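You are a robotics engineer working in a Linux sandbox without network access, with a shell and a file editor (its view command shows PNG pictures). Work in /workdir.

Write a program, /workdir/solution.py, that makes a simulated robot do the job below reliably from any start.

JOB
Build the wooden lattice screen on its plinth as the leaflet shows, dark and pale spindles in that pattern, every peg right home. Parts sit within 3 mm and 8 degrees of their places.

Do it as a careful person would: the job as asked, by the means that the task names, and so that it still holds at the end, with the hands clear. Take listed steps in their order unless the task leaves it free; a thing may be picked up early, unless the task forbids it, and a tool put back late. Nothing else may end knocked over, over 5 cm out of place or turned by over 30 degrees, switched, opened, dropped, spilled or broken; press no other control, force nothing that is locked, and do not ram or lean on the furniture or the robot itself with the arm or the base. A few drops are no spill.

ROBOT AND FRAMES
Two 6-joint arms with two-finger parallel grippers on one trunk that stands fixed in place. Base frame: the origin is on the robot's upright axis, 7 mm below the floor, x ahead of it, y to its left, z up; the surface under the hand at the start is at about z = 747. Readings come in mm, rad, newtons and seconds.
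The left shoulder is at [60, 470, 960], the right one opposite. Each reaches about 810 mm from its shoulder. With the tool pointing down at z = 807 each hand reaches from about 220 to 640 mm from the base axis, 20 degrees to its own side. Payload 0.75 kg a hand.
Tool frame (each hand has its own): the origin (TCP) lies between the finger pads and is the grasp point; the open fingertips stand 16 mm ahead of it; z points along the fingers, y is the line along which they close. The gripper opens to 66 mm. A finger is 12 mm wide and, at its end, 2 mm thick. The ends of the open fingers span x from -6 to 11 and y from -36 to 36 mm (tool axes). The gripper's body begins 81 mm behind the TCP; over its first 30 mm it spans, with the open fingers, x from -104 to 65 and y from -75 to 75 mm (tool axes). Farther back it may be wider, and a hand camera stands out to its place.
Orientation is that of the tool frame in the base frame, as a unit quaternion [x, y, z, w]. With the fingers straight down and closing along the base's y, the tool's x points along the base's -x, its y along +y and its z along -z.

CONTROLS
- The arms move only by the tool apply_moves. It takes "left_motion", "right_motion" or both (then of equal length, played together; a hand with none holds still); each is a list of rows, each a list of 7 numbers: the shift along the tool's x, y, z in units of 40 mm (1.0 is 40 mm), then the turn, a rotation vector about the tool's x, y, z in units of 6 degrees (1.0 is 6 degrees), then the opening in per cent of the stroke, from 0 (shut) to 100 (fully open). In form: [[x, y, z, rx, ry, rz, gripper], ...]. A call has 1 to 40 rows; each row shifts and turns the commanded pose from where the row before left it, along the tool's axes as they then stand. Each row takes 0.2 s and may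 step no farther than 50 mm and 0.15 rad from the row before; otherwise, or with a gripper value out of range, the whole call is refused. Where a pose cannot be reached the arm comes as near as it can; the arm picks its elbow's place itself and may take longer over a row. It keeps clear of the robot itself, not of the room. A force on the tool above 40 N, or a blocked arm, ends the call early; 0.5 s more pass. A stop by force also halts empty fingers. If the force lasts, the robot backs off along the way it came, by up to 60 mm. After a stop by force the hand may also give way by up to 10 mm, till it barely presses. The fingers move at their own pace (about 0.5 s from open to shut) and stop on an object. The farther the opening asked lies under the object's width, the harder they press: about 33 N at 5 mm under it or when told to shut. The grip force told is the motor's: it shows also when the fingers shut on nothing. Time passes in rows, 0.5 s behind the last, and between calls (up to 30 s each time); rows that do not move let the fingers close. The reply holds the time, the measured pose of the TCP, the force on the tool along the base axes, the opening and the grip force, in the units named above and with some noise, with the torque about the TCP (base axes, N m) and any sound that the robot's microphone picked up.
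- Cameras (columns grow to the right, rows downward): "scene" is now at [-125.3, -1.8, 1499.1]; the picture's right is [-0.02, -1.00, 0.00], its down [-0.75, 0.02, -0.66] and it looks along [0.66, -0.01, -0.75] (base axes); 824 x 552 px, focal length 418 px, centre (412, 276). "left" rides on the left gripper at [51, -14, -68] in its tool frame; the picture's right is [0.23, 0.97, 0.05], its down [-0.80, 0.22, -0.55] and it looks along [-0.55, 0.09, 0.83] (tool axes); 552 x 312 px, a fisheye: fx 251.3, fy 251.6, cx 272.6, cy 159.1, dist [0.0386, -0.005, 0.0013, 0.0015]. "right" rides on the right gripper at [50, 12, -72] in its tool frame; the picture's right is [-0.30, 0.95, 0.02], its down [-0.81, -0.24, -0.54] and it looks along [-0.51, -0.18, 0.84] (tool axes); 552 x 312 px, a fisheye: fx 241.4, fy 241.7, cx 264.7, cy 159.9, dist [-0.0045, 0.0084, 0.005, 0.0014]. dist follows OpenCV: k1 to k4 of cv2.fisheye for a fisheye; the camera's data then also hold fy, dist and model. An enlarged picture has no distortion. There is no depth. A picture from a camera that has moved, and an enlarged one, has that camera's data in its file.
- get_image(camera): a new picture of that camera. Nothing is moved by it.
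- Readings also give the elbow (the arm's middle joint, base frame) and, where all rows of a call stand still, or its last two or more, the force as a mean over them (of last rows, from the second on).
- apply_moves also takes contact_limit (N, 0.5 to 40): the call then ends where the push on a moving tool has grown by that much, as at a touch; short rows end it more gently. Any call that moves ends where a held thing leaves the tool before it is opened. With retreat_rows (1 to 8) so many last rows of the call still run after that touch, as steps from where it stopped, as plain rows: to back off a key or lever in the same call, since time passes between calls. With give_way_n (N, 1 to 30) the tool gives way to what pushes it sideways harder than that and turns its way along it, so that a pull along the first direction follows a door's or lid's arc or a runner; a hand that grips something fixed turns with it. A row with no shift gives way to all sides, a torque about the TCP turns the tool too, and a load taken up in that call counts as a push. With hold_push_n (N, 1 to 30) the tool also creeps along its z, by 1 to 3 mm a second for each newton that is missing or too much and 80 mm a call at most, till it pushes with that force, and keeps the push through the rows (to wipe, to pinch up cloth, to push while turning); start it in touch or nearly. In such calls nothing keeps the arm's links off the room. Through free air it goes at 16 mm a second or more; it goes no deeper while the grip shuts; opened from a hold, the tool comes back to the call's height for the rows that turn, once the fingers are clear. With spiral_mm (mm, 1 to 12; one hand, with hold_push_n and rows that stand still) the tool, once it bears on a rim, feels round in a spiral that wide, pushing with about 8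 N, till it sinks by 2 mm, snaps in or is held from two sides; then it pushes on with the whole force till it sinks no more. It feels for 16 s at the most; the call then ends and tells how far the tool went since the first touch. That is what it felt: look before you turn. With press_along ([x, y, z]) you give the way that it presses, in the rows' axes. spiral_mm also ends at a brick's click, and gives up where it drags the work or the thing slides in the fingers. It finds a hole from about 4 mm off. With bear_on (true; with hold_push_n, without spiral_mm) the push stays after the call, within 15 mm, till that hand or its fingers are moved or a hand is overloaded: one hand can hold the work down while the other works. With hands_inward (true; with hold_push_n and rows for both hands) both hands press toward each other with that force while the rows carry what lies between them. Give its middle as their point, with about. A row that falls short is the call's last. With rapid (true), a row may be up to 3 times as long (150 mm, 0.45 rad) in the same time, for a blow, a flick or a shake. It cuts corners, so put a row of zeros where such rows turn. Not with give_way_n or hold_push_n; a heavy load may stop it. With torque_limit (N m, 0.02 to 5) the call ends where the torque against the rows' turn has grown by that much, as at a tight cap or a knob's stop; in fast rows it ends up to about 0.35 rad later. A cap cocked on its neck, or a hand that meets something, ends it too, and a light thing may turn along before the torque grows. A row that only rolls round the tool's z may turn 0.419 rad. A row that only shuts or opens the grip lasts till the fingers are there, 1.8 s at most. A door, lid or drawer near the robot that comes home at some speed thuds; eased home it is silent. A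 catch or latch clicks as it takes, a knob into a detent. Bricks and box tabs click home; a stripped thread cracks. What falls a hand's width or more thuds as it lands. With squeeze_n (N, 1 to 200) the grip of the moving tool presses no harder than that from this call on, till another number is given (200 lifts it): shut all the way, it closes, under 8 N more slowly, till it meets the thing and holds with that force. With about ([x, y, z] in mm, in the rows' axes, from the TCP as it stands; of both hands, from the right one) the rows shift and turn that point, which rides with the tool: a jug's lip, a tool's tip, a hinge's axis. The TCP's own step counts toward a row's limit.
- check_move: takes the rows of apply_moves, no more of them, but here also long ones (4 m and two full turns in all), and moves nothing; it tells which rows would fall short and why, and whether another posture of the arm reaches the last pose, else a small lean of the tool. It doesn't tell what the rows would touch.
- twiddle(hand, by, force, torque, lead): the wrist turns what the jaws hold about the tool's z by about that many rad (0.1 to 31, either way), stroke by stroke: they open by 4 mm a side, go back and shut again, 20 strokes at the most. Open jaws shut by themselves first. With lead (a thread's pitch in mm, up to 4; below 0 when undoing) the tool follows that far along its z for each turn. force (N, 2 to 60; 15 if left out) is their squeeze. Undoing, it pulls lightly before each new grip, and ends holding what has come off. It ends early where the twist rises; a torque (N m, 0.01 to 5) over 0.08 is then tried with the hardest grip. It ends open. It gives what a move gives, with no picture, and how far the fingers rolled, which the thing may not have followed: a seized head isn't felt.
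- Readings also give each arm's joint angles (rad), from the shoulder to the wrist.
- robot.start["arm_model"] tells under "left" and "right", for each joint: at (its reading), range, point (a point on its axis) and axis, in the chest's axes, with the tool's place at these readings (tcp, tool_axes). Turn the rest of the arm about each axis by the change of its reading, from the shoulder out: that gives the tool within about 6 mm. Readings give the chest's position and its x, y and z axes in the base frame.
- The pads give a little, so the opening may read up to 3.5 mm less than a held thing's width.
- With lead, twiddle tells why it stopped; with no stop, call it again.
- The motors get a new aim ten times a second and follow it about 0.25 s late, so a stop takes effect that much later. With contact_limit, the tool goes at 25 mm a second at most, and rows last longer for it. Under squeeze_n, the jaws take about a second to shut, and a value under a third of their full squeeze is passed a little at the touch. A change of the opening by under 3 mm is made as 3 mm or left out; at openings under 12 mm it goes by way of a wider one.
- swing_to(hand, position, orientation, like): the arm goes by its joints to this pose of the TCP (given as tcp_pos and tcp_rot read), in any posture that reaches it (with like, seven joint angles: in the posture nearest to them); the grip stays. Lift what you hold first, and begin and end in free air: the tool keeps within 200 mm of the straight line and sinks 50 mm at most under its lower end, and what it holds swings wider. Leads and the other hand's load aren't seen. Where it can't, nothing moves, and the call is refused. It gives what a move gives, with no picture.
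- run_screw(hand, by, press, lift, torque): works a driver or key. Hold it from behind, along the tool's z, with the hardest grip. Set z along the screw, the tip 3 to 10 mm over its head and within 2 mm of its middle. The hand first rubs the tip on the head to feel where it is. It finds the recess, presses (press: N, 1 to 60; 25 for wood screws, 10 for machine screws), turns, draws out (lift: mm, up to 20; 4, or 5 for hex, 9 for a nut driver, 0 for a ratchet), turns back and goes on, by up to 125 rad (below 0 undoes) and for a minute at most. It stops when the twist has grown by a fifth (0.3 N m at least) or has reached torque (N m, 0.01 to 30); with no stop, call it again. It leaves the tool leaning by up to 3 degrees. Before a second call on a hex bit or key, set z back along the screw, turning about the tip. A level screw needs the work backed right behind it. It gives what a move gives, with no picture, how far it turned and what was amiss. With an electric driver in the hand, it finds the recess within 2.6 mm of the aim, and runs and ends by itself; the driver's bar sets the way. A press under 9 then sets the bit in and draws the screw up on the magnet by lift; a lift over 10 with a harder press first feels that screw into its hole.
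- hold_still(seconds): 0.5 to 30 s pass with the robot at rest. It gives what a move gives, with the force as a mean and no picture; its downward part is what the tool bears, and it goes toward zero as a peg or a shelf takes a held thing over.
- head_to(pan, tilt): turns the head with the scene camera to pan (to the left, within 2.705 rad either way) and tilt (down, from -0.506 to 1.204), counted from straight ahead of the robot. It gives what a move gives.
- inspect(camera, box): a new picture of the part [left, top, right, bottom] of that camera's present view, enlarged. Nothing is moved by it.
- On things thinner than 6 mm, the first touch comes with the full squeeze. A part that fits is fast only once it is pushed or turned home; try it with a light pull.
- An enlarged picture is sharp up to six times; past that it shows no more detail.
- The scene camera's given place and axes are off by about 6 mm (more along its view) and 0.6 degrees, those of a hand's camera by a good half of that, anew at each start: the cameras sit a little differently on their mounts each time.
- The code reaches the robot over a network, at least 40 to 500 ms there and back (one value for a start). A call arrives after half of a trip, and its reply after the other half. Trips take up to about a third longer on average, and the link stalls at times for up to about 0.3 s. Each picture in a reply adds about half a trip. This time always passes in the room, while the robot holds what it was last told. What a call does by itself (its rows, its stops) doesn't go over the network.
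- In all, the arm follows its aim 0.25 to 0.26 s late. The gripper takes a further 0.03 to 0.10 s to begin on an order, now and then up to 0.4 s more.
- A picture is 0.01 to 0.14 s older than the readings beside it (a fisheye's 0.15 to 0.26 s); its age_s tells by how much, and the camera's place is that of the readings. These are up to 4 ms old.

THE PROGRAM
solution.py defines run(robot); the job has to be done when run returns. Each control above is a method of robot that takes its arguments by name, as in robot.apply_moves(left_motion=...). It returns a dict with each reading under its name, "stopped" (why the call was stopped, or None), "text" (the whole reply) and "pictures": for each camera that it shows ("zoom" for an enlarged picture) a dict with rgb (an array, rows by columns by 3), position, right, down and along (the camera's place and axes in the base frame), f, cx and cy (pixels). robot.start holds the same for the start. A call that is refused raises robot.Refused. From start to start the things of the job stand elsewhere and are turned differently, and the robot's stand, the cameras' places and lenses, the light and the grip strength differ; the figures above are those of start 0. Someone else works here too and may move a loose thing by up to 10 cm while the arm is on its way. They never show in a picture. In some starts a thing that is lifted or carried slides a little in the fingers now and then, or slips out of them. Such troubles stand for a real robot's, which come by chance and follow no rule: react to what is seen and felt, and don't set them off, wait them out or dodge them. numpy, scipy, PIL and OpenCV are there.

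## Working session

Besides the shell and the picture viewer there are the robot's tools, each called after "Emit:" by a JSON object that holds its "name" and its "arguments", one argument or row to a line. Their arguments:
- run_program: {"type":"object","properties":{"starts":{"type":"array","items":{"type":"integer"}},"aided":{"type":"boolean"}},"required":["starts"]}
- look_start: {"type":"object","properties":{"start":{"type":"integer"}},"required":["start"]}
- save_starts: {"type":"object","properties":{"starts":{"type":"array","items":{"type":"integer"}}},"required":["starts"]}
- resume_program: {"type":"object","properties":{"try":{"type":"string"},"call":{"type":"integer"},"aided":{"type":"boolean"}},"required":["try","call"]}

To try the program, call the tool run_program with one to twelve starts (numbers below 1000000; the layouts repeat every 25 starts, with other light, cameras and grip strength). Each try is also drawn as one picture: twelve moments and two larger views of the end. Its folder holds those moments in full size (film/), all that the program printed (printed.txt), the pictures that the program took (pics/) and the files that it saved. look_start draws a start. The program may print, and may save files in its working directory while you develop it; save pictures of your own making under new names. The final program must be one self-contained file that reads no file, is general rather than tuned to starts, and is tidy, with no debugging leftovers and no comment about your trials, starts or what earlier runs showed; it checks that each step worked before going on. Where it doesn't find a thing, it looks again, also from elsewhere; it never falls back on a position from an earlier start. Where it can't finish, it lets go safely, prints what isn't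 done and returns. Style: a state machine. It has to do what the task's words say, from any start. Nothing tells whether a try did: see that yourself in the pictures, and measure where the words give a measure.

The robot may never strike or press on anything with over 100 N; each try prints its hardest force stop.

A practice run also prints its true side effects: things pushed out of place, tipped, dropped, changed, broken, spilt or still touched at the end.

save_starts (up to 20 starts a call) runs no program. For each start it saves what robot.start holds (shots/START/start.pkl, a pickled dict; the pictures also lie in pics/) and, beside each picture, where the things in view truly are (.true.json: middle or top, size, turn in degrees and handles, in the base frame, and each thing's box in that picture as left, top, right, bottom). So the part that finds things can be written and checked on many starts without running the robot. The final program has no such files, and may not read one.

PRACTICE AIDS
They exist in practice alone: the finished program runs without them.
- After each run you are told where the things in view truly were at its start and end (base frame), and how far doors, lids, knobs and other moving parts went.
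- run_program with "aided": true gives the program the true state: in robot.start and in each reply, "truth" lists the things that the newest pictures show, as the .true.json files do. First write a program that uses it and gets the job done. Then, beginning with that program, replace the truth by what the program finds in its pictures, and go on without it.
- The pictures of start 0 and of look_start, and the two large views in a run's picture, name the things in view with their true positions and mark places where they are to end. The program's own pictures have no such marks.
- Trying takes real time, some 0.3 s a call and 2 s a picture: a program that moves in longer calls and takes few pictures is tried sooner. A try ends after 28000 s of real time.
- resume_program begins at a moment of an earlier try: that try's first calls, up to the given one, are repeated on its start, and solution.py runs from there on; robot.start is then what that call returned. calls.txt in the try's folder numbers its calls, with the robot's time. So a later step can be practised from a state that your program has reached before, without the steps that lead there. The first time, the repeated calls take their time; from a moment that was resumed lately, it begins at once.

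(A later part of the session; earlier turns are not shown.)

```bash
cd /workdir && ls src && wc -l src/* && cat tmp/mem.txt | tail -5
```

```text
00_geometry.py
10_camera.py
20_arm.py
30_mat.py
40_shapes.py
50_fitting.py
60_leaflet.py
62_finding.py
70_planning.py
75_bench.py
80_builder.py
   114 src/00_geometry.py
    73 src/10_camera.py
   279 src/20_arm.py
   193 src/30_mat.py
   218 src/40_shapes.py
   200 src/50_fitting.py
    59 src/60_leaflet.py
   323 src/62_finding.py
   307 src/70_planning.py
   264 src/75_bench.py
   551 src/80_builder.py
  2581 total
10:06 840 9
10:07 841 9
10:08 848 9
10:09 400 2
10:10 523 1
```

```bash
cd /workdir && for s in 34 35 36 39 40 41 42 44; do echo "== $s"; grep -E "SETBACK|AGAIN|REDIRECT|SEARCH|TEXT|turned|STRAIGHT|askew" runs/034_start$s/out.txt | cut -c1-200 | head -30; done
```

```text
== 34
[749 1256s]   turned: depths [1.8  2.39] pushed [-0.05 -0.04]
[808 1342s]   turned: depths [2.9  2.97] pushed [-0.04  0.  ]
== 35
[617 851s] SEARCH 0 dark spindle
[658 906s]   askew dark spindle 0.39 0.92 [ -1.71  -1.88   3.82  27.2  -19.59  -7.76]
[671 946s] REDIRECT [425.03  19.11 770.88] 0.37857180588005
[685 963s] SETBACK check the dark spindle is not where it was let go
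[717 1020s]   askew dark spindle 0.37 0.92 [ -0.94  -1.27   5.35  23.89 -20.79  -4.54]
[790 1117s]   turned: depths [ 2.9  -0.08] pushed [0.56 3.71]
[791 1122s] AGAIN 1
[813 1146s]   turned: depths [ 2.26 -0.02] pushed [1.31 3.83]
[814 1151s] AGAIN 2
[840 1180s]   turned: depths [ 1.68 -0.4 ] pushed [0.71 2.98]
[841 1184s] AGAIN 3
[861 1208s]   turned: depths [-0.39 -0.26] pushed [4.19 4.1 ]
[862 1212s] AGAIN 4
[870 1220s] SETBACK engage the lattice leans
[885 1232s]   askew stile 0.45 0.98 [ 0.22  2.01 17.58 17.13 -4.4  16.72]
[886 1232s]   askew stile 0.39 0.9 [ 0.78 -1.42  9.93 -8.9  -5.88  9.63]
[889 1242s] REDIRECT [347.91 344.86 843.62] 0.0538748531662608
[914 1269s] STRAIGHTEN 1.3519777524724397 ((0, 0, 0), 52, 0, 0, 0) left
[931 1297s] SETBACK review parts have left their places
[956 1317s]   askew pale spindle 0.75 0.94 [  1.49  -1.69   2.96 -11.01   9.5    0.36]
[957 1317s]   askew dark spindle 0.72 0.92 [-1.2  -0.81  2.7  18.71 -5.8  -1.24]
[1068 1460s]   turned: depths [3.26 3.28] pushed [0.09 0.36]
[1119 1522s]   turned: depths [4.9  4.66] pushed [0.05 0.2 ]
[1129 1533s] AGAIN 1
== 36
[166 326s] AGAIN 1
[183 347s] AGAIN 2
[288 513s] SETBACK approach the bar is no longer where it was
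[318 566s]   askew bar 0.4 0.96 [-2.93  0.2  -5.38  0.92  1.04 -8.75]
[537 908s] AGAIN 1
[600 1007s] SETBACK grasp the dark spindle does not sit in the fingers
[630 1053s]   askew dark spindle 0.45 0.91 [-1.22  0.94  0.73  1.64 13.18 -0.72]
[631 1053s]   askew pale spindle 0.44 0.92 [ 0.21 -0.56  2.09 -0.99 -1.81  2.07]
[632 1053s]   askew dark spindle 0.38 0.88 [ -0.78   0.45   0.42  -0.2  -20.91  -3.9 ]
[673 1141s] SETBACK approach the spindle is no longer where it was
[701 1186s]   askew pale spindle 0.45 0.92 [-0.48 -0.18  2.38  1.02 -0.92  2.35]
[702 1186s]   askew dark spindle 0.38 0.87 [ -0.79   0.09   0.25  -0.28 -20.23  -3.65]
[741 1256s] SEARCH 0 dark spindle
[807 1387s] SEARCH 1 dark spindle
[853 1495s]   askew dark spindle 0.39 0.88 [  0.38   1.48   1.36  -7.24 -23.27  -5.12]
[927 1652s]   turned: depths [3.23 3.34] pushed [-0.11  0.03]
[987 1741s]   turned: depths [4.3  4.25] pushed [0.35 0.46]
== 39
[126 187s] AGAIN 1
[478 613s] TEXT stopped (right hand): the held thing left the tool; the commanded pose is now the measured one
[478 613s] SETBACK carry the bar has slipped out of the fingers
[510 662s]   askew bar 0.42 1.0 [ -0.39   0.4  -10.08  -1.75   0.48  -8.46]
[621 814s] SETBACK approach the spindle is no longer where it was
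[651 846s]   askew pale spindle 0.45 0.96 [ 1.75 -2.62  3.56 -9.43  5.53  1.75]
[652 846s]   askew dark spindle 0.4 0.91 [ -1.72   2.33   1.82   9.09 -17.67  -3.21]
[768 989s]   turned: depths [ 2.4  -0.12] pushed [0.81 3.6 ]
[769 993s] TEXT heard: thud
[769 993s] AGAIN 1
[793 1018s]   turned: depths [3.47 0.18] pushed [0.72 3.97]
[794 1022s] AGAIN 2
[815 1044s]   turned: depths [1.56 0.11] pushed [0.76 2.62]
[816 1048s] AGAIN 3
[841 1074s]   turned: depths [3.14 3.72] pushed [-0.02 -0.05]
[859 1090s] SETBACK review parts have left their places
[885 1111s]   askew dark spindle 0.41 0.96 [ 1.77  0.46  3.4  -8.53  1.01  2.4 ]
[885 1111s] SEARCH 0 dark spindle
[923 1153s]   askew dark spindle 0.39 0.91 [-1.83 -0.25  1.29  9.74  6.18 -0.36]
[1022 1303s]   turned: depths [0.18 0.37] pushed [1.22 1.26]
[1024 1304s]   turned: depths [-0.   0.4] pushed [1.59 1.67]
[1025 1308s] AGAIN 1
[1046 1330s]   turned: depths [3.19 3.48] pushed [ 0. -0.]
[1098 1396s] AGAIN 1
[1117 1411s] AGAIN 2
[1137 1427s] AGAIN 3
== 40
[612 875s]   turned: depths [3.49 3.96] pushed [0.02 0.02]
[663 938s]   turned: depths [5.1 5.1] pushed [0.15 0.23]
[688 972s] SETBACK approach the rail is no longer where it was
[715 1002s]   askew rail 0.47 0.72 [ -3.15   1.1   -5.1    2.11  -0.16 -12.3 ]
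[724 1021s] TEXT stopped in row 6 (left hand): the held thing left the tool; the commanded pose is now the measured one
[724 1021s] SETBACK lift the rail does not sit in the fingers
[752 1054s]   askew rail 0.46 0.68 [ -3.23   1.17  -4.95   2.11  -0.1  -12.51]
== 41
[161 275s] AGAIN 1
[266 429s] SETBACK grasp the bar does not sit in the fingers
[282 442s]   askew bar 0.45 1.0 [ 10.48   1.69   6.13  -1.87   0.27 -12.91]
[285 450s] REDIRECT [392.15 -40.71 766.07] 1.5523472303349806
[307 483s] SETBACK grasp the bar does not sit in the fingers
[323 497s]   askew bar 0.43 1.0 [  9.27   0.83   6.22  -0.32  -0.13 -13.23]
[363 571s]   askew bar 0.52 1.0 [ 11.97   1.69   5.7   -2.66  -0.07 -13.23]
[587 886s] AGAIN 1
[613 913s] SETBACK approach the spindle is no longer where it was
[642 947s]   askew pale spindle 0.32 0.93 [  1.38   0.19   2.49 -15.41 -16.92  -2.79]
[643 947s]   askew dark spindle 0.38 0.92 [-0.84  0.52  1.62  5.41 -5.05  1.  ]
[644 947s]   askew pale spindle 0.44 0.99 [  2.51   4.18   4.36 -23.61  -4.62  -2.74]
[645 947s]   askew dark spindle 0.34 0.92 [-0.31 -2.9   2.46  3.88  7.29  1.38]
[742 1091s] AGAIN 1
[761 1108s] SEARCH 0 dark spindle
[801 1163s] SEARCH 1 dark spindle
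[843 1233s]   askew dark spindle 0.33 0.92 [-0.73  1.15  1.75  2.92  5.58  1.46]
[938 1382s]   turned: depths [3.33 3.26] pushed [-0.04  0.19]
[994 1458s]   turned: depths [2.21 2.34] pushed [0.49 0.5 ]
== 42
[727 908s]   turned: depths [3.17 3.51] pushed [-0.07  0.  ]
[745 924s] AGAIN 1
[796 973s] SETBACK engage a straight move leaves the arm's reach
[812 989s]   askew stile 0.35 0.89 [  0.04  -0.5    7.54   8.75 -25.24   5.74]
[815 998s] REDIRECT [618.34  -4.91 848.46] 2.044167970143454
[827 1015s] SETBACK engage a straight move leaves the arm's reach
[843 1031s]   askew stile 0.31 0.72 [ -0.45   0.47  -2.28 -16.81  32.83  -5.73]
[846 1040s] REDIRECT [618.36  -4.9  848.46] 2.0926755522584113
[858 1058s] SETBACK engage a straight move leaves the arm's reach
[874 1074s]   askew stile 0.31 0.67 [ -0.43   0.3   -2.33 -16.74  32.83  -5.8 ]
[877 1078s] REDIRECT [ 658.22 -250.71  842.55] 0.473059250432655
[922 1123s] SETBACK engage a straight move leaves the arm's reach
[940 1143s] REDIRECT [618.34  -4.89 848.46] 2.3065064459895037
[952 1160s] SETBACK engage a straight move leaves the arm's reach
[970 1179s] REDIRECT [618.34  -4.91 848.46] 2.285912411728768
[982 1196s] SETBACK engage a straight move leaves the arm's reach
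[1000 1216s] REDIRECT [ 658.37 -249.32  842.55] 0.4789207838592954
[1050 1264s] SETBACK engage a straight move leaves the arm's reach
[1068 1284s] REDIRECT [618.31  -4.92 848.46] 2.1062300847313744
[1080 1301s] SETBACK engage a straight move leaves the arm's reach
[1098 1320s] REDIRECT [618.35  -4.91 848.46] 2.090918739781071
[1110 1337s] SETBACK engage a straight move leaves the arm's reach
[1128 1356s] REDIRECT [618.39  -4.91 848.46] 2.0819019057540213
[1140 1373s] SETBACK engage a straight move leaves the arm's reach
== 44
[238 318s] TEXT stopped (right hand): the held thing left the tool; the commanded pose is now the measured one
[238 318s] SETBACK carry the bar has slipped out of the fingers
[268 358s]   askew bar 0.42 0.89 [  2.76  -0.16 -13.32  -6.63   1.17  -4.21]
[280 375s] REDIRECT [300.17  -0.12 758.72] 0.942215789298123
[490 622s] SEARCH 0 bar
[529 664s]   askew bar 0.39 0.97 [ -6.69   1.03   0.81   2.93   0.46 -10.1 ]
[529 664s] SEARCH 1 bar
[568 719s]   askew bar 0.4 0.88 [ -6.05   1.04  -4.14   3.28   0.64 -17.88]
[568 719s] SEARCH 2 bar
[606 764s]   askew bar 0.39 0.88 [ -6.04   1.05  -4.28   3.15   0.64 -17.68]
[606 764s] SEARCH 3 bar
[645 820s]   askew bar 0.39 0.97 [ -5.67   0.81   0.19   2.26   0.35 -10.53]
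[645 820s] SEARCH 4 bar
[687 884s]   askew bar 0.4 0.99 [-2.19  0.71 -7.33 -1.13  0.61 -8.81]
[687 884s] SEARCH 5 bar
[733 971s]   askew bar 0.39 0.97 [ -6.6    0.84   0.75   3.13   0.26 -10.27]
[733 971s] SEARCH 6 bar
```

```bash
cd /workdir; sed -n 1,290p src/80_builder.py
```

```text
# ---------------------------------------------------------------- the job

ENTRY = {"spindle": 9.0, "bar": 9.0, "stile": 12.0, "rail": 28.0, "crest": 10.0}
# The stages by which a stile takes the tongues of the bars. Each has the stile's turn and then, for the lower
# and the upper tongue, how far the foremost lip of the groove reaches past its end and pushes it aside.
OUTSIDE, BESIDE, TOUCHING, AROUND = np.array([(0.5, -4, -3.5, -4, -3.2), (0.5, 2.3, -3.5, 2.5, -3.2),
                                              (0.45, 2.3, 1, 2.5, 2.3), (0.08, 3.7, 1.4, 4, 2.8)])


def places_of(pattern, bench):
    """The places of the parts on the plinth, in the order of the leaflet. A row begins where it is farthest from the arms."""
    shapes, plinth, steps = bench.shapes, bench.plinth, []
    reaches = np.min([norm(carry(plinth.pose, plinth.shape.holes[:4, :3]) - arm.shoulder) for arm in bench.arms], 0)
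    for row, tones in enumerate(pattern):
        if row:
            steps.append(("bar", None, 0, 4 + 60 * row))
        steps += [("spindle", tones[k], COLUMNS[k], 44 + 60 * row) for k in np.argsort(-reaches)]
    steps += [("stile", None, x, 24) for x in POSTS] + [("rail", None, 0, 184), ("crest", None, 0, 202)]
    return [Place(kind, shapes[kind], tone, plinth, frame(about_z(np.pi * (x > 0)), plinth.shape.scale * np.array([x, 0, z])))
            for kind, tone, x, z in steps]


class Builder:
    """The state machine. Each state returns the next one, and a setback leads to recover."""

    def __init__(self, robot):
        self.bench = Bench(robot)
        self.views, self.pattern = None, None
        self.job, self.arm, self.grip, self.error = None, None, None, np.eye(4)
        self.setbacks, self.searches, self.legs, self.tries = 0, 0, 0, 0
        self.shunned, self.engaged = [], False

    def run(self):
        state = self.calibrate
        while state is not None:
            checkpoint(self, state)  # DEV
            try:
                state = state()
            except (Setback, self.bench.robot.Refused) as setback:
                print(f"In state {state.__name__}: {setback}.")
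                log("SETBACK", state.__name__, setback)
                self.setbacks += 1
                state = self.recover if self.setbacks < 10 else self.give_up

    # getting ready

    def calibrate(self):
        self.views = self.bench.calibrate()
        return self.read_leaflet

    def read_leaflet(self):
        bench = self.bench
        for radius in (260, 300, 235, 350):
            view = bench.head.look(carry(bench.mat.pose, [300, 0, 0]), radius)
            corners = card_corners(view)
            self.pattern = None if corners is None else read_pattern(view, corners)
            if self.pattern is not None:
                bench.fixtures.append(card_in_room(view, corners, bench.mat.z))
                return self.survey
        raise Setback("the leaflet cannot be read")

    def survey(self):
        bench = self.bench
        mosaic = bench.mosaic(bench.mat.pose)
        bench.find_plinth(mosaic, self.views)
        bench.find_loose(mosaic, self.views)
        bench.places = places_of(self.pattern, bench)
        self.views = None  # DEV
        return self.choose

    # fetching a part

    @property
    def to_do(self):
        return self.bench.to_do

    def stops_for(self, part, arms):
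        """Where a part may wait near some arms: on the mat, or a stile also in a rack's free socket."""
        bench = self.bench
        stops = open_places(part, bench.mat, arms, bench.things, 1 if part.kind == "stile" else 2)
        for rack, k in itertools.product([thing for thing in bench.loose if thing.kind == "rack"], range(8)):
            socket = Place("stile", part.shape, None, rack, frame(about_z(k * np.pi / 4), part.shape.scale * STILE_HOLE))
            if part.kind == "stile" and not overlaps(socket, [thing for thing in bench.loose if thing not in (part, rack)]):
                stops.append(socket)
        return stops

    def plan(self, parts, places):
        """The cheapest transfer, with the more stops to choose from the harder it is."""
        bench = self.bench
        job = Transfer(bench.arms, parts, places, bench.things, self.shunned)
        if job.cost > 4.5:
            job.add_stops(self.stops_for(parts[0], bench.arms))
        if job.cost > 9:
            job.add_stops([stop for arm in bench.arms for stop in self.stops_for(parts[0], [arm])])
        job.stances = job.obstacles = job.onward = None  # DEV
        return job if job.take else None

    def plan_aside(self, thing, spot):
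        """A transfer that takes a thing away from a spot."""
        stops = [stop for arm in self.bench.arms for stop in self.stops_for(thing, [arm])]
        return self.plan([thing], [stop for stop in stops if norm(stop.skin - spot).min() > 90])

    def choose(self):
        """Plans how a part gets to the next place. What is in the way is moved aside first."""
        if self.bench.leaning:
            return self.straighten
        if not self.to_do:
            return self.finish
        place, loose = self.to_do[0], [thing for thing in self.bench.loose if thing.kind != "rack"]
        parts = [thing for thing in loose if str(thing) == str(place)]
        parts.sort(key=lambda part: part.middle @ place.pose[:3, 0])
        choices = [[part] for part in parts] if place.kind == "stile" or len(parts) < 2 else [parts]
        stray = next((thing for thing in loose if gaps(thing.skin, solids_of([place])).min() < 3), None)
        if stray is None:
            self.job = next(filter(None, (self.plan(choice, [place]) for choice in choices)), None)
        else:
            self.job = self.plan([stray], [place]) if stray in parts else self.plan_aside(stray, place.middle)
        if self.job is None and self.searches:
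            pairs = [(norm(thing.skin - part.middle).min(), thing, part) for part in parts for thing in loose if thing is not part]
            jobs = (self.plan_aside(thing, part.middle) for gap, thing, part in sorted(pairs, key=lambda pair: pair[0]) if gap < 80)
            self.job = next(filter(None, jobs), None)
        if self.job is None or self.legs > 12:
            return self.search
        self.arm, self.legs, self.tries = self.job.take.arm, self.legs + 1, 0
        log("JOB", len(self.bench.built), self.job.take.thing, self.arm.side, "cost %.1f" % self.job.cost, self.job.take.hold.name, "from", self.job.take.thing.middle, "to", self.job.give.thing.middle, "" if self.job.give.thing is place else "VIA", self.job.take.joints, self.job.give.joints)
        return self.approach

    def approach(self):
        """Brings the open hand over the part, and checks that the part is still there."""
        bench, arm, take = self.bench, self.arm, self.job.take
        for other in bench.arms:
            if other is not arm:
                bench.park(other)
        bench.travel(arm, take.hover)
        arm.set_grip(take.opening)
        part, others = take.thing, [thing for thing in bench.loose + (bench.leaning or bench.built) if thing is not take.thing]
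        views = [arm.look(), bench.head.look(part.middle, part.size / 2 + 25)]
        self.shunned.append(take.tool)
        reckoned = views[0].pose
        self.error = bench.register(views[0]).pose @ inverse(reckoned)
        fit = Fit(part.shape, part.pose, (1.5, 1.5, 1, *[150 / part.size] * 3), views, solids_of(others), frame(position=part.middle))
        log("  refit", [(len(s.weights), round(float(s.weights.mean()), 2)) for s in fit.sights], deg6(step_between(part.pose, fit.pose)), "err", carry(self.error, part.middle) - part.middle)
        note_sights(fit.sights)  # DEV
        if fit.quality < 0.42:
            bench.forget(part)
            raise Setback(f"the {part.kind} is no longer where it was")
        part.pose = fit.pose
        if part.kind == "stile":
            part.pose = fit.pose @ groove_turn(part, views, solids_of(others), 0.3)
        return self.grasp if np.allclose(part.pose, fit.pose) else self.choose

    def grasp(self):
        arm, take = self.arm, self.job.take
        tool = inverse(self.error) @ take.thing.pose @ take.relative
        slack = (1.2, 1.2, 1.2, 0.02, 0.02, 0.02)
        arm.glide(shifted(tool, 0.55 * take.way_out))
        arm.settle(shifted(tool, 0.5 * take.way_out), PINCH, (1.5, 1.5, 5, 0.03, 0.03, 0.03))
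        arm.glide(tool, 8)
        miss = arm.settle(tool, PINCH, slack, 3)
        log("  at part", deg6(miss))
        if norm(miss[:3]) > 5:
            raise Setback(f"the fingers do not get round the {take.thing.kind}")
        self.grip = inverse(take.relative)
        self.bench.forget(take.thing)
        arm.set_grip(0)
        log("  shut", arm.opening, take.hold.width)
        self.check_grip()
        return self.lift

    def lift(self):
        """Lifts the part. One that stands askew is first drawn along its pegs."""
        start, axis = self.arm.pose, self.held.pose[:3, 2]
        if 0.85 < abs(axis[2]) < 0.985:
            self.arm.glide(shifted(start, 10 * axis / axis[2]), 3)
        self.arm.glide(shifted(start, 42 * UP), 10)
        self.check_grip()
        self.shunned.pop()
        return self.redirect if self.job.take.hold.skewed else self.carry

    @property
    def gripped(self):
        return -6 < self.arm.opening - self.job.take.hold.width < 3

    def check_grip(self):
        if not self.gripped:
            raise Setback(f"the {self.job.take.thing} does not sit in the fingers")

    @property
    def held(self):
        """The part in the fingers, in the arm's reckoning."""
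        part = self.job.take.thing
        return Thing(part.kind, part.shape, self.arm.pose @ self.grip, part.tone)

    @property
    def load(self):
        """Points of the part in the fingers, in the tool frame."""
        return np.zeros((0, 3)) if self.grip is None else carry(self.grip, box_points(self.held.shape.boxes, 16))

    def doubt(self, size):
        """How the part may have moved in the fingers."""
        turns = (2, 6, 2) if self.held.kind == "spindle" else (1.2, 2, 1)
        return Doubt(self.arm.pose @ PINCH, size * np.array([2, 0.7, 2, *turns]))

    def carry(self):
        """Brings the part over its place."""
        give, place = self.job.give, self.job.give.thing
        over = self.arm.reach(shifted(give.tool, self.offset(ENTRY[place.kind] + 16, 20)), give.joints)
        if over is None:
            raise Setback("the place is out of reach")
        self.engaged, self.error = False, np.eye(4)
        self.bench.travel(self.arm, over, self.load)
        if self.arm.empty:
            raise Setback(f"the {place} has slipped out of the fingers")
        return self.align if place.pegged else self.set_down

    # fitting it

    @property
    def place(self):
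        return self.job.give.thing

    @property
    def entry(self):
        return ENTRY[self.place.kind] * self.place.shape.scale

    def offset(self, height, outward=0.0):
        """From the place to a point over it. A stile comes from outside, for the bars' tongues to enter its groove."""
        return height * UP - outward * self.place.pose[:3, 0] * self.place.tongued

    def gauge(self, size):
        """Measures the held part against its place. Returns how far its ends are from theirs, in the base's axes."""
        self.check_grip()
        place = self.job.give.thing
        gauging = self.bench.gauge(self.arm, place, self.held, self.doubt(size), self.error)
        if gauging.quality < 0.4:
            gauging = self.bench.gauge(self.arm, place, self.held, self.doubt(3), self.error)
        if gauging.quality < 0.35:
            raise Setback(f"the {place.kind} in the fingers cannot be made out")
        self.error, self.grip = gauging.error, inverse(self.arm.pose) @ gauging.pose
        return misfit(place, self.error @ gauging.pose)

    def tool_for(self, pose):
        """The tool pose that puts the held part at a pose."""
        return inverse(self.error) @ pose @ inverse(self.grip)

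    @property
    def foot(self):
        """The point of the held part that meets its seat first."""
        ends = carry(self.held.pose, ends_of(self.place.shape))
        return ends[ends[:, 2].argmin()] if self.place.kind in ("spindle", "stile") else ends.mean(0)

    @property
    def inward(self):
        """The way to aim off, since the soft arm lets a peg that meets something slip the other way."""
        return unit((self.arm.links(self.arm.joints)[1] + 0.1 * self.arm.shoulder - 1.1 * self.foot) * [1, 1, 0])

    @property
    def height(self):
        """How far the held part is over its place."""
        return misfit(self.place, self.error @ self.held.pose)[:, 2].mean()

    def bring(self, offset, step=6.0, precision=None, free=True):
        """Moves the held part to an offset from its place, and trims it there to within so many mm."""
        arm, place = self.arm, self.place
        tool = self.tool_for(shifted(nearest_twin(place, self.held.pose), offset))
        arm.glide(tool, step, free)
        if precision is not None:
            turns = {"spindle": (0.05, 0.05, 0.2), "stile": (0.015, 0.015, 0.06)}.get(place.kind, (0.02, 0.02, 0.008))
            miss = arm.settle(tool, frame(position=local(arm.pose, self.foot)), precision * np.array([1, 1, 2.5, *turns]), 7)
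            log("  trimmed", deg6(miss))
        log("  brought", offset, "now", misfit(place, self.error @ self.held.pose).ravel(), "out", unit((self.foot - arm.shoulder)[:2]))

    def align(self):
        """Lines the part up just over its holes."""
        outward = 11 * (self.place.tongued and not self.engaged)
        self.gauge(1)
        tool, balls = self.tool_for(nearest_twin(self.place, self.held.pose)), gripper_balls(round(self.arm.opening))
        room = Obstacles(self.bench.things).clearance(carry_balls(tool, balls[balls[:, 2] < -20]))
        if room < 2 or norm(step_between(tool, self.job.give.tool)[3:]) > 0.25:
            self.lift_clear()
            return self.redirect
        self.bring(self.offset(self.entry + 7, outward))
        self.gauge(0.4)
        return self.engage if outward else self.insert

    @property
    def side(self):
        """The side from which a stile is turned in."""
        return (-1, 1)[self.job.give.lead_in]
```

```bash
cd /workdir && sed -n 290,551p src/80_builder.py
```

```text
    def lip(self, side):
        """Where a lip of the raised stile's groove passes the two bars, in the stile's frame."""
        return self.place.shape.scale * np.array([(12, -4.65 * side, z) for z in (50, 110)]) - (self.entry + 6) * UP

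    def depths(self, tongues):
        """How far the hindmost lip reaches past the end of each tongue."""
        return local(self.place.pose, carry(self.error @ self.held.pose, self.lip(-self.side)))[:, 0] - tongues[:, 0]

    def at_tongues(self, stage, tongues):
        """The tool pose for a stage of turning a stile in. Each new try pushes the tongues by another measure."""
        scale = self.place.shape.scale
        low, high = tongues + (stage[1:].reshape(2, 2) + [0, 1.1 * self.tries % 2.5 - 3.9 * scale]) * [1, self.side]
        lean = turn(np.cross(UP, np.r_[high - low, 0]) / (60 * scale))
        lip = frame(lean @ about_z(self.side * stage[0]), (*low, 50 * scale))
        return self.tool_for(self.place.pose @ lip @ frame(position=-self.lip(self.side)[0]))

    def pass_through(self, stages, tongues):
        arm = self.arm
        arm.follow([arm.nearest_posture(self.at_tongues(stage, tongues), arm.joints) for stage in stages])
        log("  stage", stages[-1][0], "lip miss", (carry(arm.pose @ self.grip, self.lip(self.side)) - carry(self.at_tongues(stages[-1], tongues) @ self.grip, self.lip(self.side))).dot(self.place.pose[:3, :2] * [1, self.side]).ravel())

    def engage(self):
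        """Brings the stile before the tongues, turned so that one lip of its groove comes first."""
        bench = self.bench
        if bench.sway([bench.look_at_lattice(self.place)], 8) is not None:
            raise Setback("the lattice leans")
        self.arm.glide(self.at_tongues(OUTSIDE, bench.tongues(self.place, self.held)))
        self.gauge(0.5)
        return self.turn_in

    def turn_in(self):
        """Lays one lip against the tongues and turns the other round them. If a bar is pushed along, the stile backs off."""
        tongues, lip = self.bench.tongues(self.place, self.held), self.grip @ frame(position=self.lip(self.side).mean(0))
        for start, stage in ((OUTSIDE, BESIDE), (BESIDE, TOUCHING)):
            self.pass_through(np.linspace(start, stage, 5)[1:], tongues)
            miss = self.arm.settle(self.at_tongues(stage, tongues), lip, (0.7, 0.7, 2.5, 0.012, 0.012, 0.05))
            log("  settled", deg6(miss))
        stages = np.linspace(TOUCHING, AROUND, 10)
        for way in (stages[1:], *[stages[-1:]] * 3):
            self.pass_through(way, tongues)
            now = self.bench.tongues(self.place, self.held)
            log("  turned: depths", self.depths(now), "pushed", (now - tongues)[:, 0])
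            self.engaged = self.depths(now).min() > 1.6
            if self.engaged:
                self.gauge(0.5)
                return self.insert
            if (now - tongues)[:, 0].max() > 1.5:
                break
        self.pass_through(np.vstack([stages[::-1], np.linspace(TOUCHING, BESIDE, 5), OUTSIDE]), tongues)
        return self.try_again

    def enter(self, mouth):
        """Lowers the part past the height at which pegs meet their holes, and works them in. Returns whether they went."""
        self.bring((mouth - 5) * UP + 0.8 * self.inward, 2.5, free=False)
        for push in (0.2, 0.5):
            if self.height > mouth - 2.5:
                forces = [push * self.inward + side * np.cross(UP, self.inward) - 2 * UP for side in (0, 0, 0.3, -0.3, 0)]
                self.arm.press(self.foot, forces)
                log("  pressed", misfit(self.place, self.error @ self.held.pose).ravel())
        return self.height < mouth - 2.5

    def insert(self):
        """Lowers the part home. If a peg misses its hole, the part is lifted again."""
        self.bring((self.entry + 3) * UP + 0.5 * self.inward, 3, 0.55)
        entered = self.enter(self.entry)
        if entered and self.place.kind == "rail":
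            misses = self.gauge(0.6)
            log("  half", misses.ravel())
            entered = misses[:, 2].max() < self.entry - 1.5 and self.enter(ENTRY["spindle"])
        if entered:
            self.bring(-0.5 * UP, 3, free=False)
        misses = self.gauge(0.6)
        log("  inserted", misses.ravel())
        height, aside = misses[:, 2].max(), norm(misses[:, :2])
        if height < 5.5 and aside.min() < 2.5 + 1.5 * (abs(height) < 3.5) and aside.max() < 6:
            return self.release
        self.arm.glide(shifted(self.arm.pose, (self.entry + 8 - misses[:, 2].min()) * UP), 5)
        return self.try_again

    def try_again(self):
        self.tries += 1
        log("AGAIN", self.tries)
        if self.tries > 5:
            self.shunned.append(self.job.give.tool)
            raise Setback(f"the {self.place} does not go home")
        return self.align

    def measure_grip(self):
        """Measures how the part sits in the fingers, even if it has turned far in them."""
        bench, arm, part = self.bench, self.arm, self.held
        views = [arm.look(), bench.head.look(part.middle, part.size / 2 + 25)]
        reckoned, doubt, fits = views[0].pose, self.doubt(1.5), []
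        self.error = bench.register(views[0]).pose @ inverse(reckoned)
        squared = inverse(self.job.take.hold.square) @ self.job.take.hold.tool @ self.grip
        for pivot in np.radians([0, -20, 20, -40, 40, -60, 60]):
            for grip in [self.grip, squared][:1 + self.job.take.hold.skewed]:
                start = self.error @ doubt.about @ frame(about_y(pivot)) @ inverse(PINCH) @ grip
                fits.append(Fit(part.shape, start, doubt.spread, views, about=doubt.about))
            if best_fit(fits).quality > 0.55:
                break
        fit = best_fit(fits)
        log("  held", [round(f.quality, 2) for f in fits], deg6(step_between(part.pose, fit.pose)))
        note_sights(fit.sights)  # DEV
        if fit.quality > 0.35:
            self.grip = inverse(self.error @ arm.pose) @ fit.pose

    def set_down(self):
        """Sets the part on the mat."""
        self.measure_grip()
        self.bring(5 * UP, precision=1.0)
        self.bring(-1 * UP, 2)
        return self.release

    def release(self):
        arm, give = self.arm, self.job.give
        arm.set_grip(give.opening)
        self.grip = None
        arm.glide(shifted(arm.pose, give.way_out), 10)
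        return self.check

    def check(self):
        """Sees that the part sits in its place, now that the hand is off it."""
        bench, place = self.bench, self.place
        views = [self.arm.look(), bench.head.look(place.middle, place.size / 2 + 25)]
        views[0].pose = self.error @ views[0].pose
        fit = Fit(place.shape, place.pose, (1, 1, 1.5, *[120 / place.size] * 3), views,
                  solids_of(bench.built + bench.loose, -0.2), frame(position=place.middle))
        misses = misfit(place, fit.pose)
        log("  check", [(len(s.weights), round(float(s.weights.mean()), 2)) for s in fit.sights], misses.ravel())
        note_sights(fit.sights)  # DEV
        if fit.quality < 0.35:
            raise Setback(f"the {place} is not where it was let go")
        if place.base is not bench.plinth or norm(misses).max() > 3.5:
            bench.loose.append(Thing(place.kind, place.shape, fit.pose, place.tone))
            if place.base is bench.plinth:
                raise Setback(f"the {place} does not sit right")
            return self.choose
        place.filled = True
        self.setbacks, self.searches, self.legs = max(self.setbacks - 2, 0), 0, 0
        return self.choose if self.to_do and self.to_do[0].kind == place.kind == "spindle" else self.review

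    def review(self):
        """Looks the screen over before more is put on it."""
        self.bench.park(self.arm)
        before = self.to_do
        self.bench.review()
        if self.to_do != before or self.bench.leaning:
            raise Setback("parts have left their places")
        return self.choose

    # setbacks and ends

    def lift_clear(self):
        """Takes the hand up and away from what it is at, with what it holds."""
        arm = self.arm
        if arm.empty:
            self.grip = None
        if self.grip is None:
            ways = [45 * unit(UP - arm.pose[:3, 2])]
        else:
            ways = [35 * UP, self.offset(5, 20)]
        for way in ways if Obstacles(self.bench.things).clearance(arm_balls(arm, arm.joints, tool_balls(arm, self.load))) < 30 else []:
            path = arm.line(arm.pose, shifted(arm.pose, way), 6, arm.joints)
            if path is not None:
                arm.follow(path, False)

    def recover(self):
        """Gets the hands out of the way, and takes stock of the screen and of all that lies about."""
        bench, views = self.bench, []
        if not bench.places:
            return self.calibrate
        if self.arm is not None:
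            spot = np.r_[self.arm.pose[:2, 3], bench.mat.z + 20]
            self.lift_clear()
            bench.park(self.arm, self.load)
        for arm in bench.arms:
            bench.park(arm)
        mosaic = bench.mosaic(bench.mat.pose)
        bench.follow_plinth(mosaic)
        bench.review()
        if self.arm is not None and self.grip is None:
            views = bench.views_round(self.arm, spot)
        bench.find_loose(mosaic, views)
        return self.choose if self.grip is None else self.redirect

    def redirect(self):
        """Plans anew for the part as it now sits in the fingers: to its place at first, or else to the mat."""
        bench, arm, place = self.bench, self.arm, self.place
        self.measure_grip()
        self.tries += 1
        places = sorted(self.stops_for(self.held, [arm]), key=lambda stop: stop.risk)
        is_open = gaps(place.skin, solids_of(bench.loose)).min(initial=FAR) > 3 and place not in self.to_do[1:]
        if self.tries < 4 and self.gripped and is_open and not bench.leaning:
            places.insert(0, place)
        hold, obstacles = Hold(inverse(self.grip), self.job.take.hold.width), Obstacles(bench.things)
        for place in places:
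            give = best_stance(arm, place, hold, obstacles)
            if give is not None:
                self.job.give = give
                log("REDIRECT", place.middle, give.cost)
                return self.carry
        return self.put_back

    def put_back(self):
        """Takes the part back to where it came from."""
        arm, take = self.arm, self.job.take
        self.bench.travel(arm, arm.nearest_posture(shifted(take.tool, 42 * UP), take.joints), self.load)
        arm.glide(take.tool, 4, False)
        arm.set_grip(take.opening)
        self.grip = None
        arm.glide(shifted(arm.pose, take.way_out), 10)
        return self.recover

    def straighten(self):
        """Takes a leaning lattice by its last part, and sets it upright."""
        bench, place = self.bench, self.bench.built[-1]
        job = Transfer(bench.arms, bench.leaning[-1:], [place], [thing for thing in bench.things if thing is not place], self.shunned)
        if job.take is None:
            return self.give_up
        self.job, self.arm = job, job.take.arm
        job.stances = job.obstacles = job.onward = None  # DEV
        log("STRAIGHTEN", job.cost, job.take.hold.name, self.arm.side)
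        self.approach()
        self.grasp()
        self.bring(2 * UP, 3, free=False)
        self.bring(-0.5 * UP, 2, free=False)
        bench.leaning = []
        self.release()
        return self.review

    def search(self):
        """Looks again for a part that is missing or cannot be got at, each time from other places."""
        bench = self.bench
        log("SEARCH", self.searches, self.to_do[0])
        if self.searches == len(SEARCH_SPOTS):
            return self.give_up
        spot, self.searches = SEARCH_SPOTS[self.searches], self.searches + 1
        views = [view for arm in bench.arms for view in bench.views_round(arm, bench.on_side(arm, spot))]
        bench.find_loose(bench.mosaic(bench.mat.pose), views)
        return self.choose

    def finish(self):
        for arm in self.bench.arms:
            self.bench.park(arm)
        print("The lattice screen is built.")

    def give_up(self):
        """Lets go safely, and tells what is not done."""
        try:
            if self.grip is not None:
                self.lift_clear()
                self.put_back()
            for arm in self.bench.arms if self.bench.fixtures else []:
                self.bench.park(arm)
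        except (Setback, self.bench.robot.Refused) as setback:
            print(f"While letting go: {setback}.")
        print("The screen is not finished. Not in place:", ", ".join(map(str, self.to_do)) or "any part")


def run(robot):
    Builder(robot).run()
```

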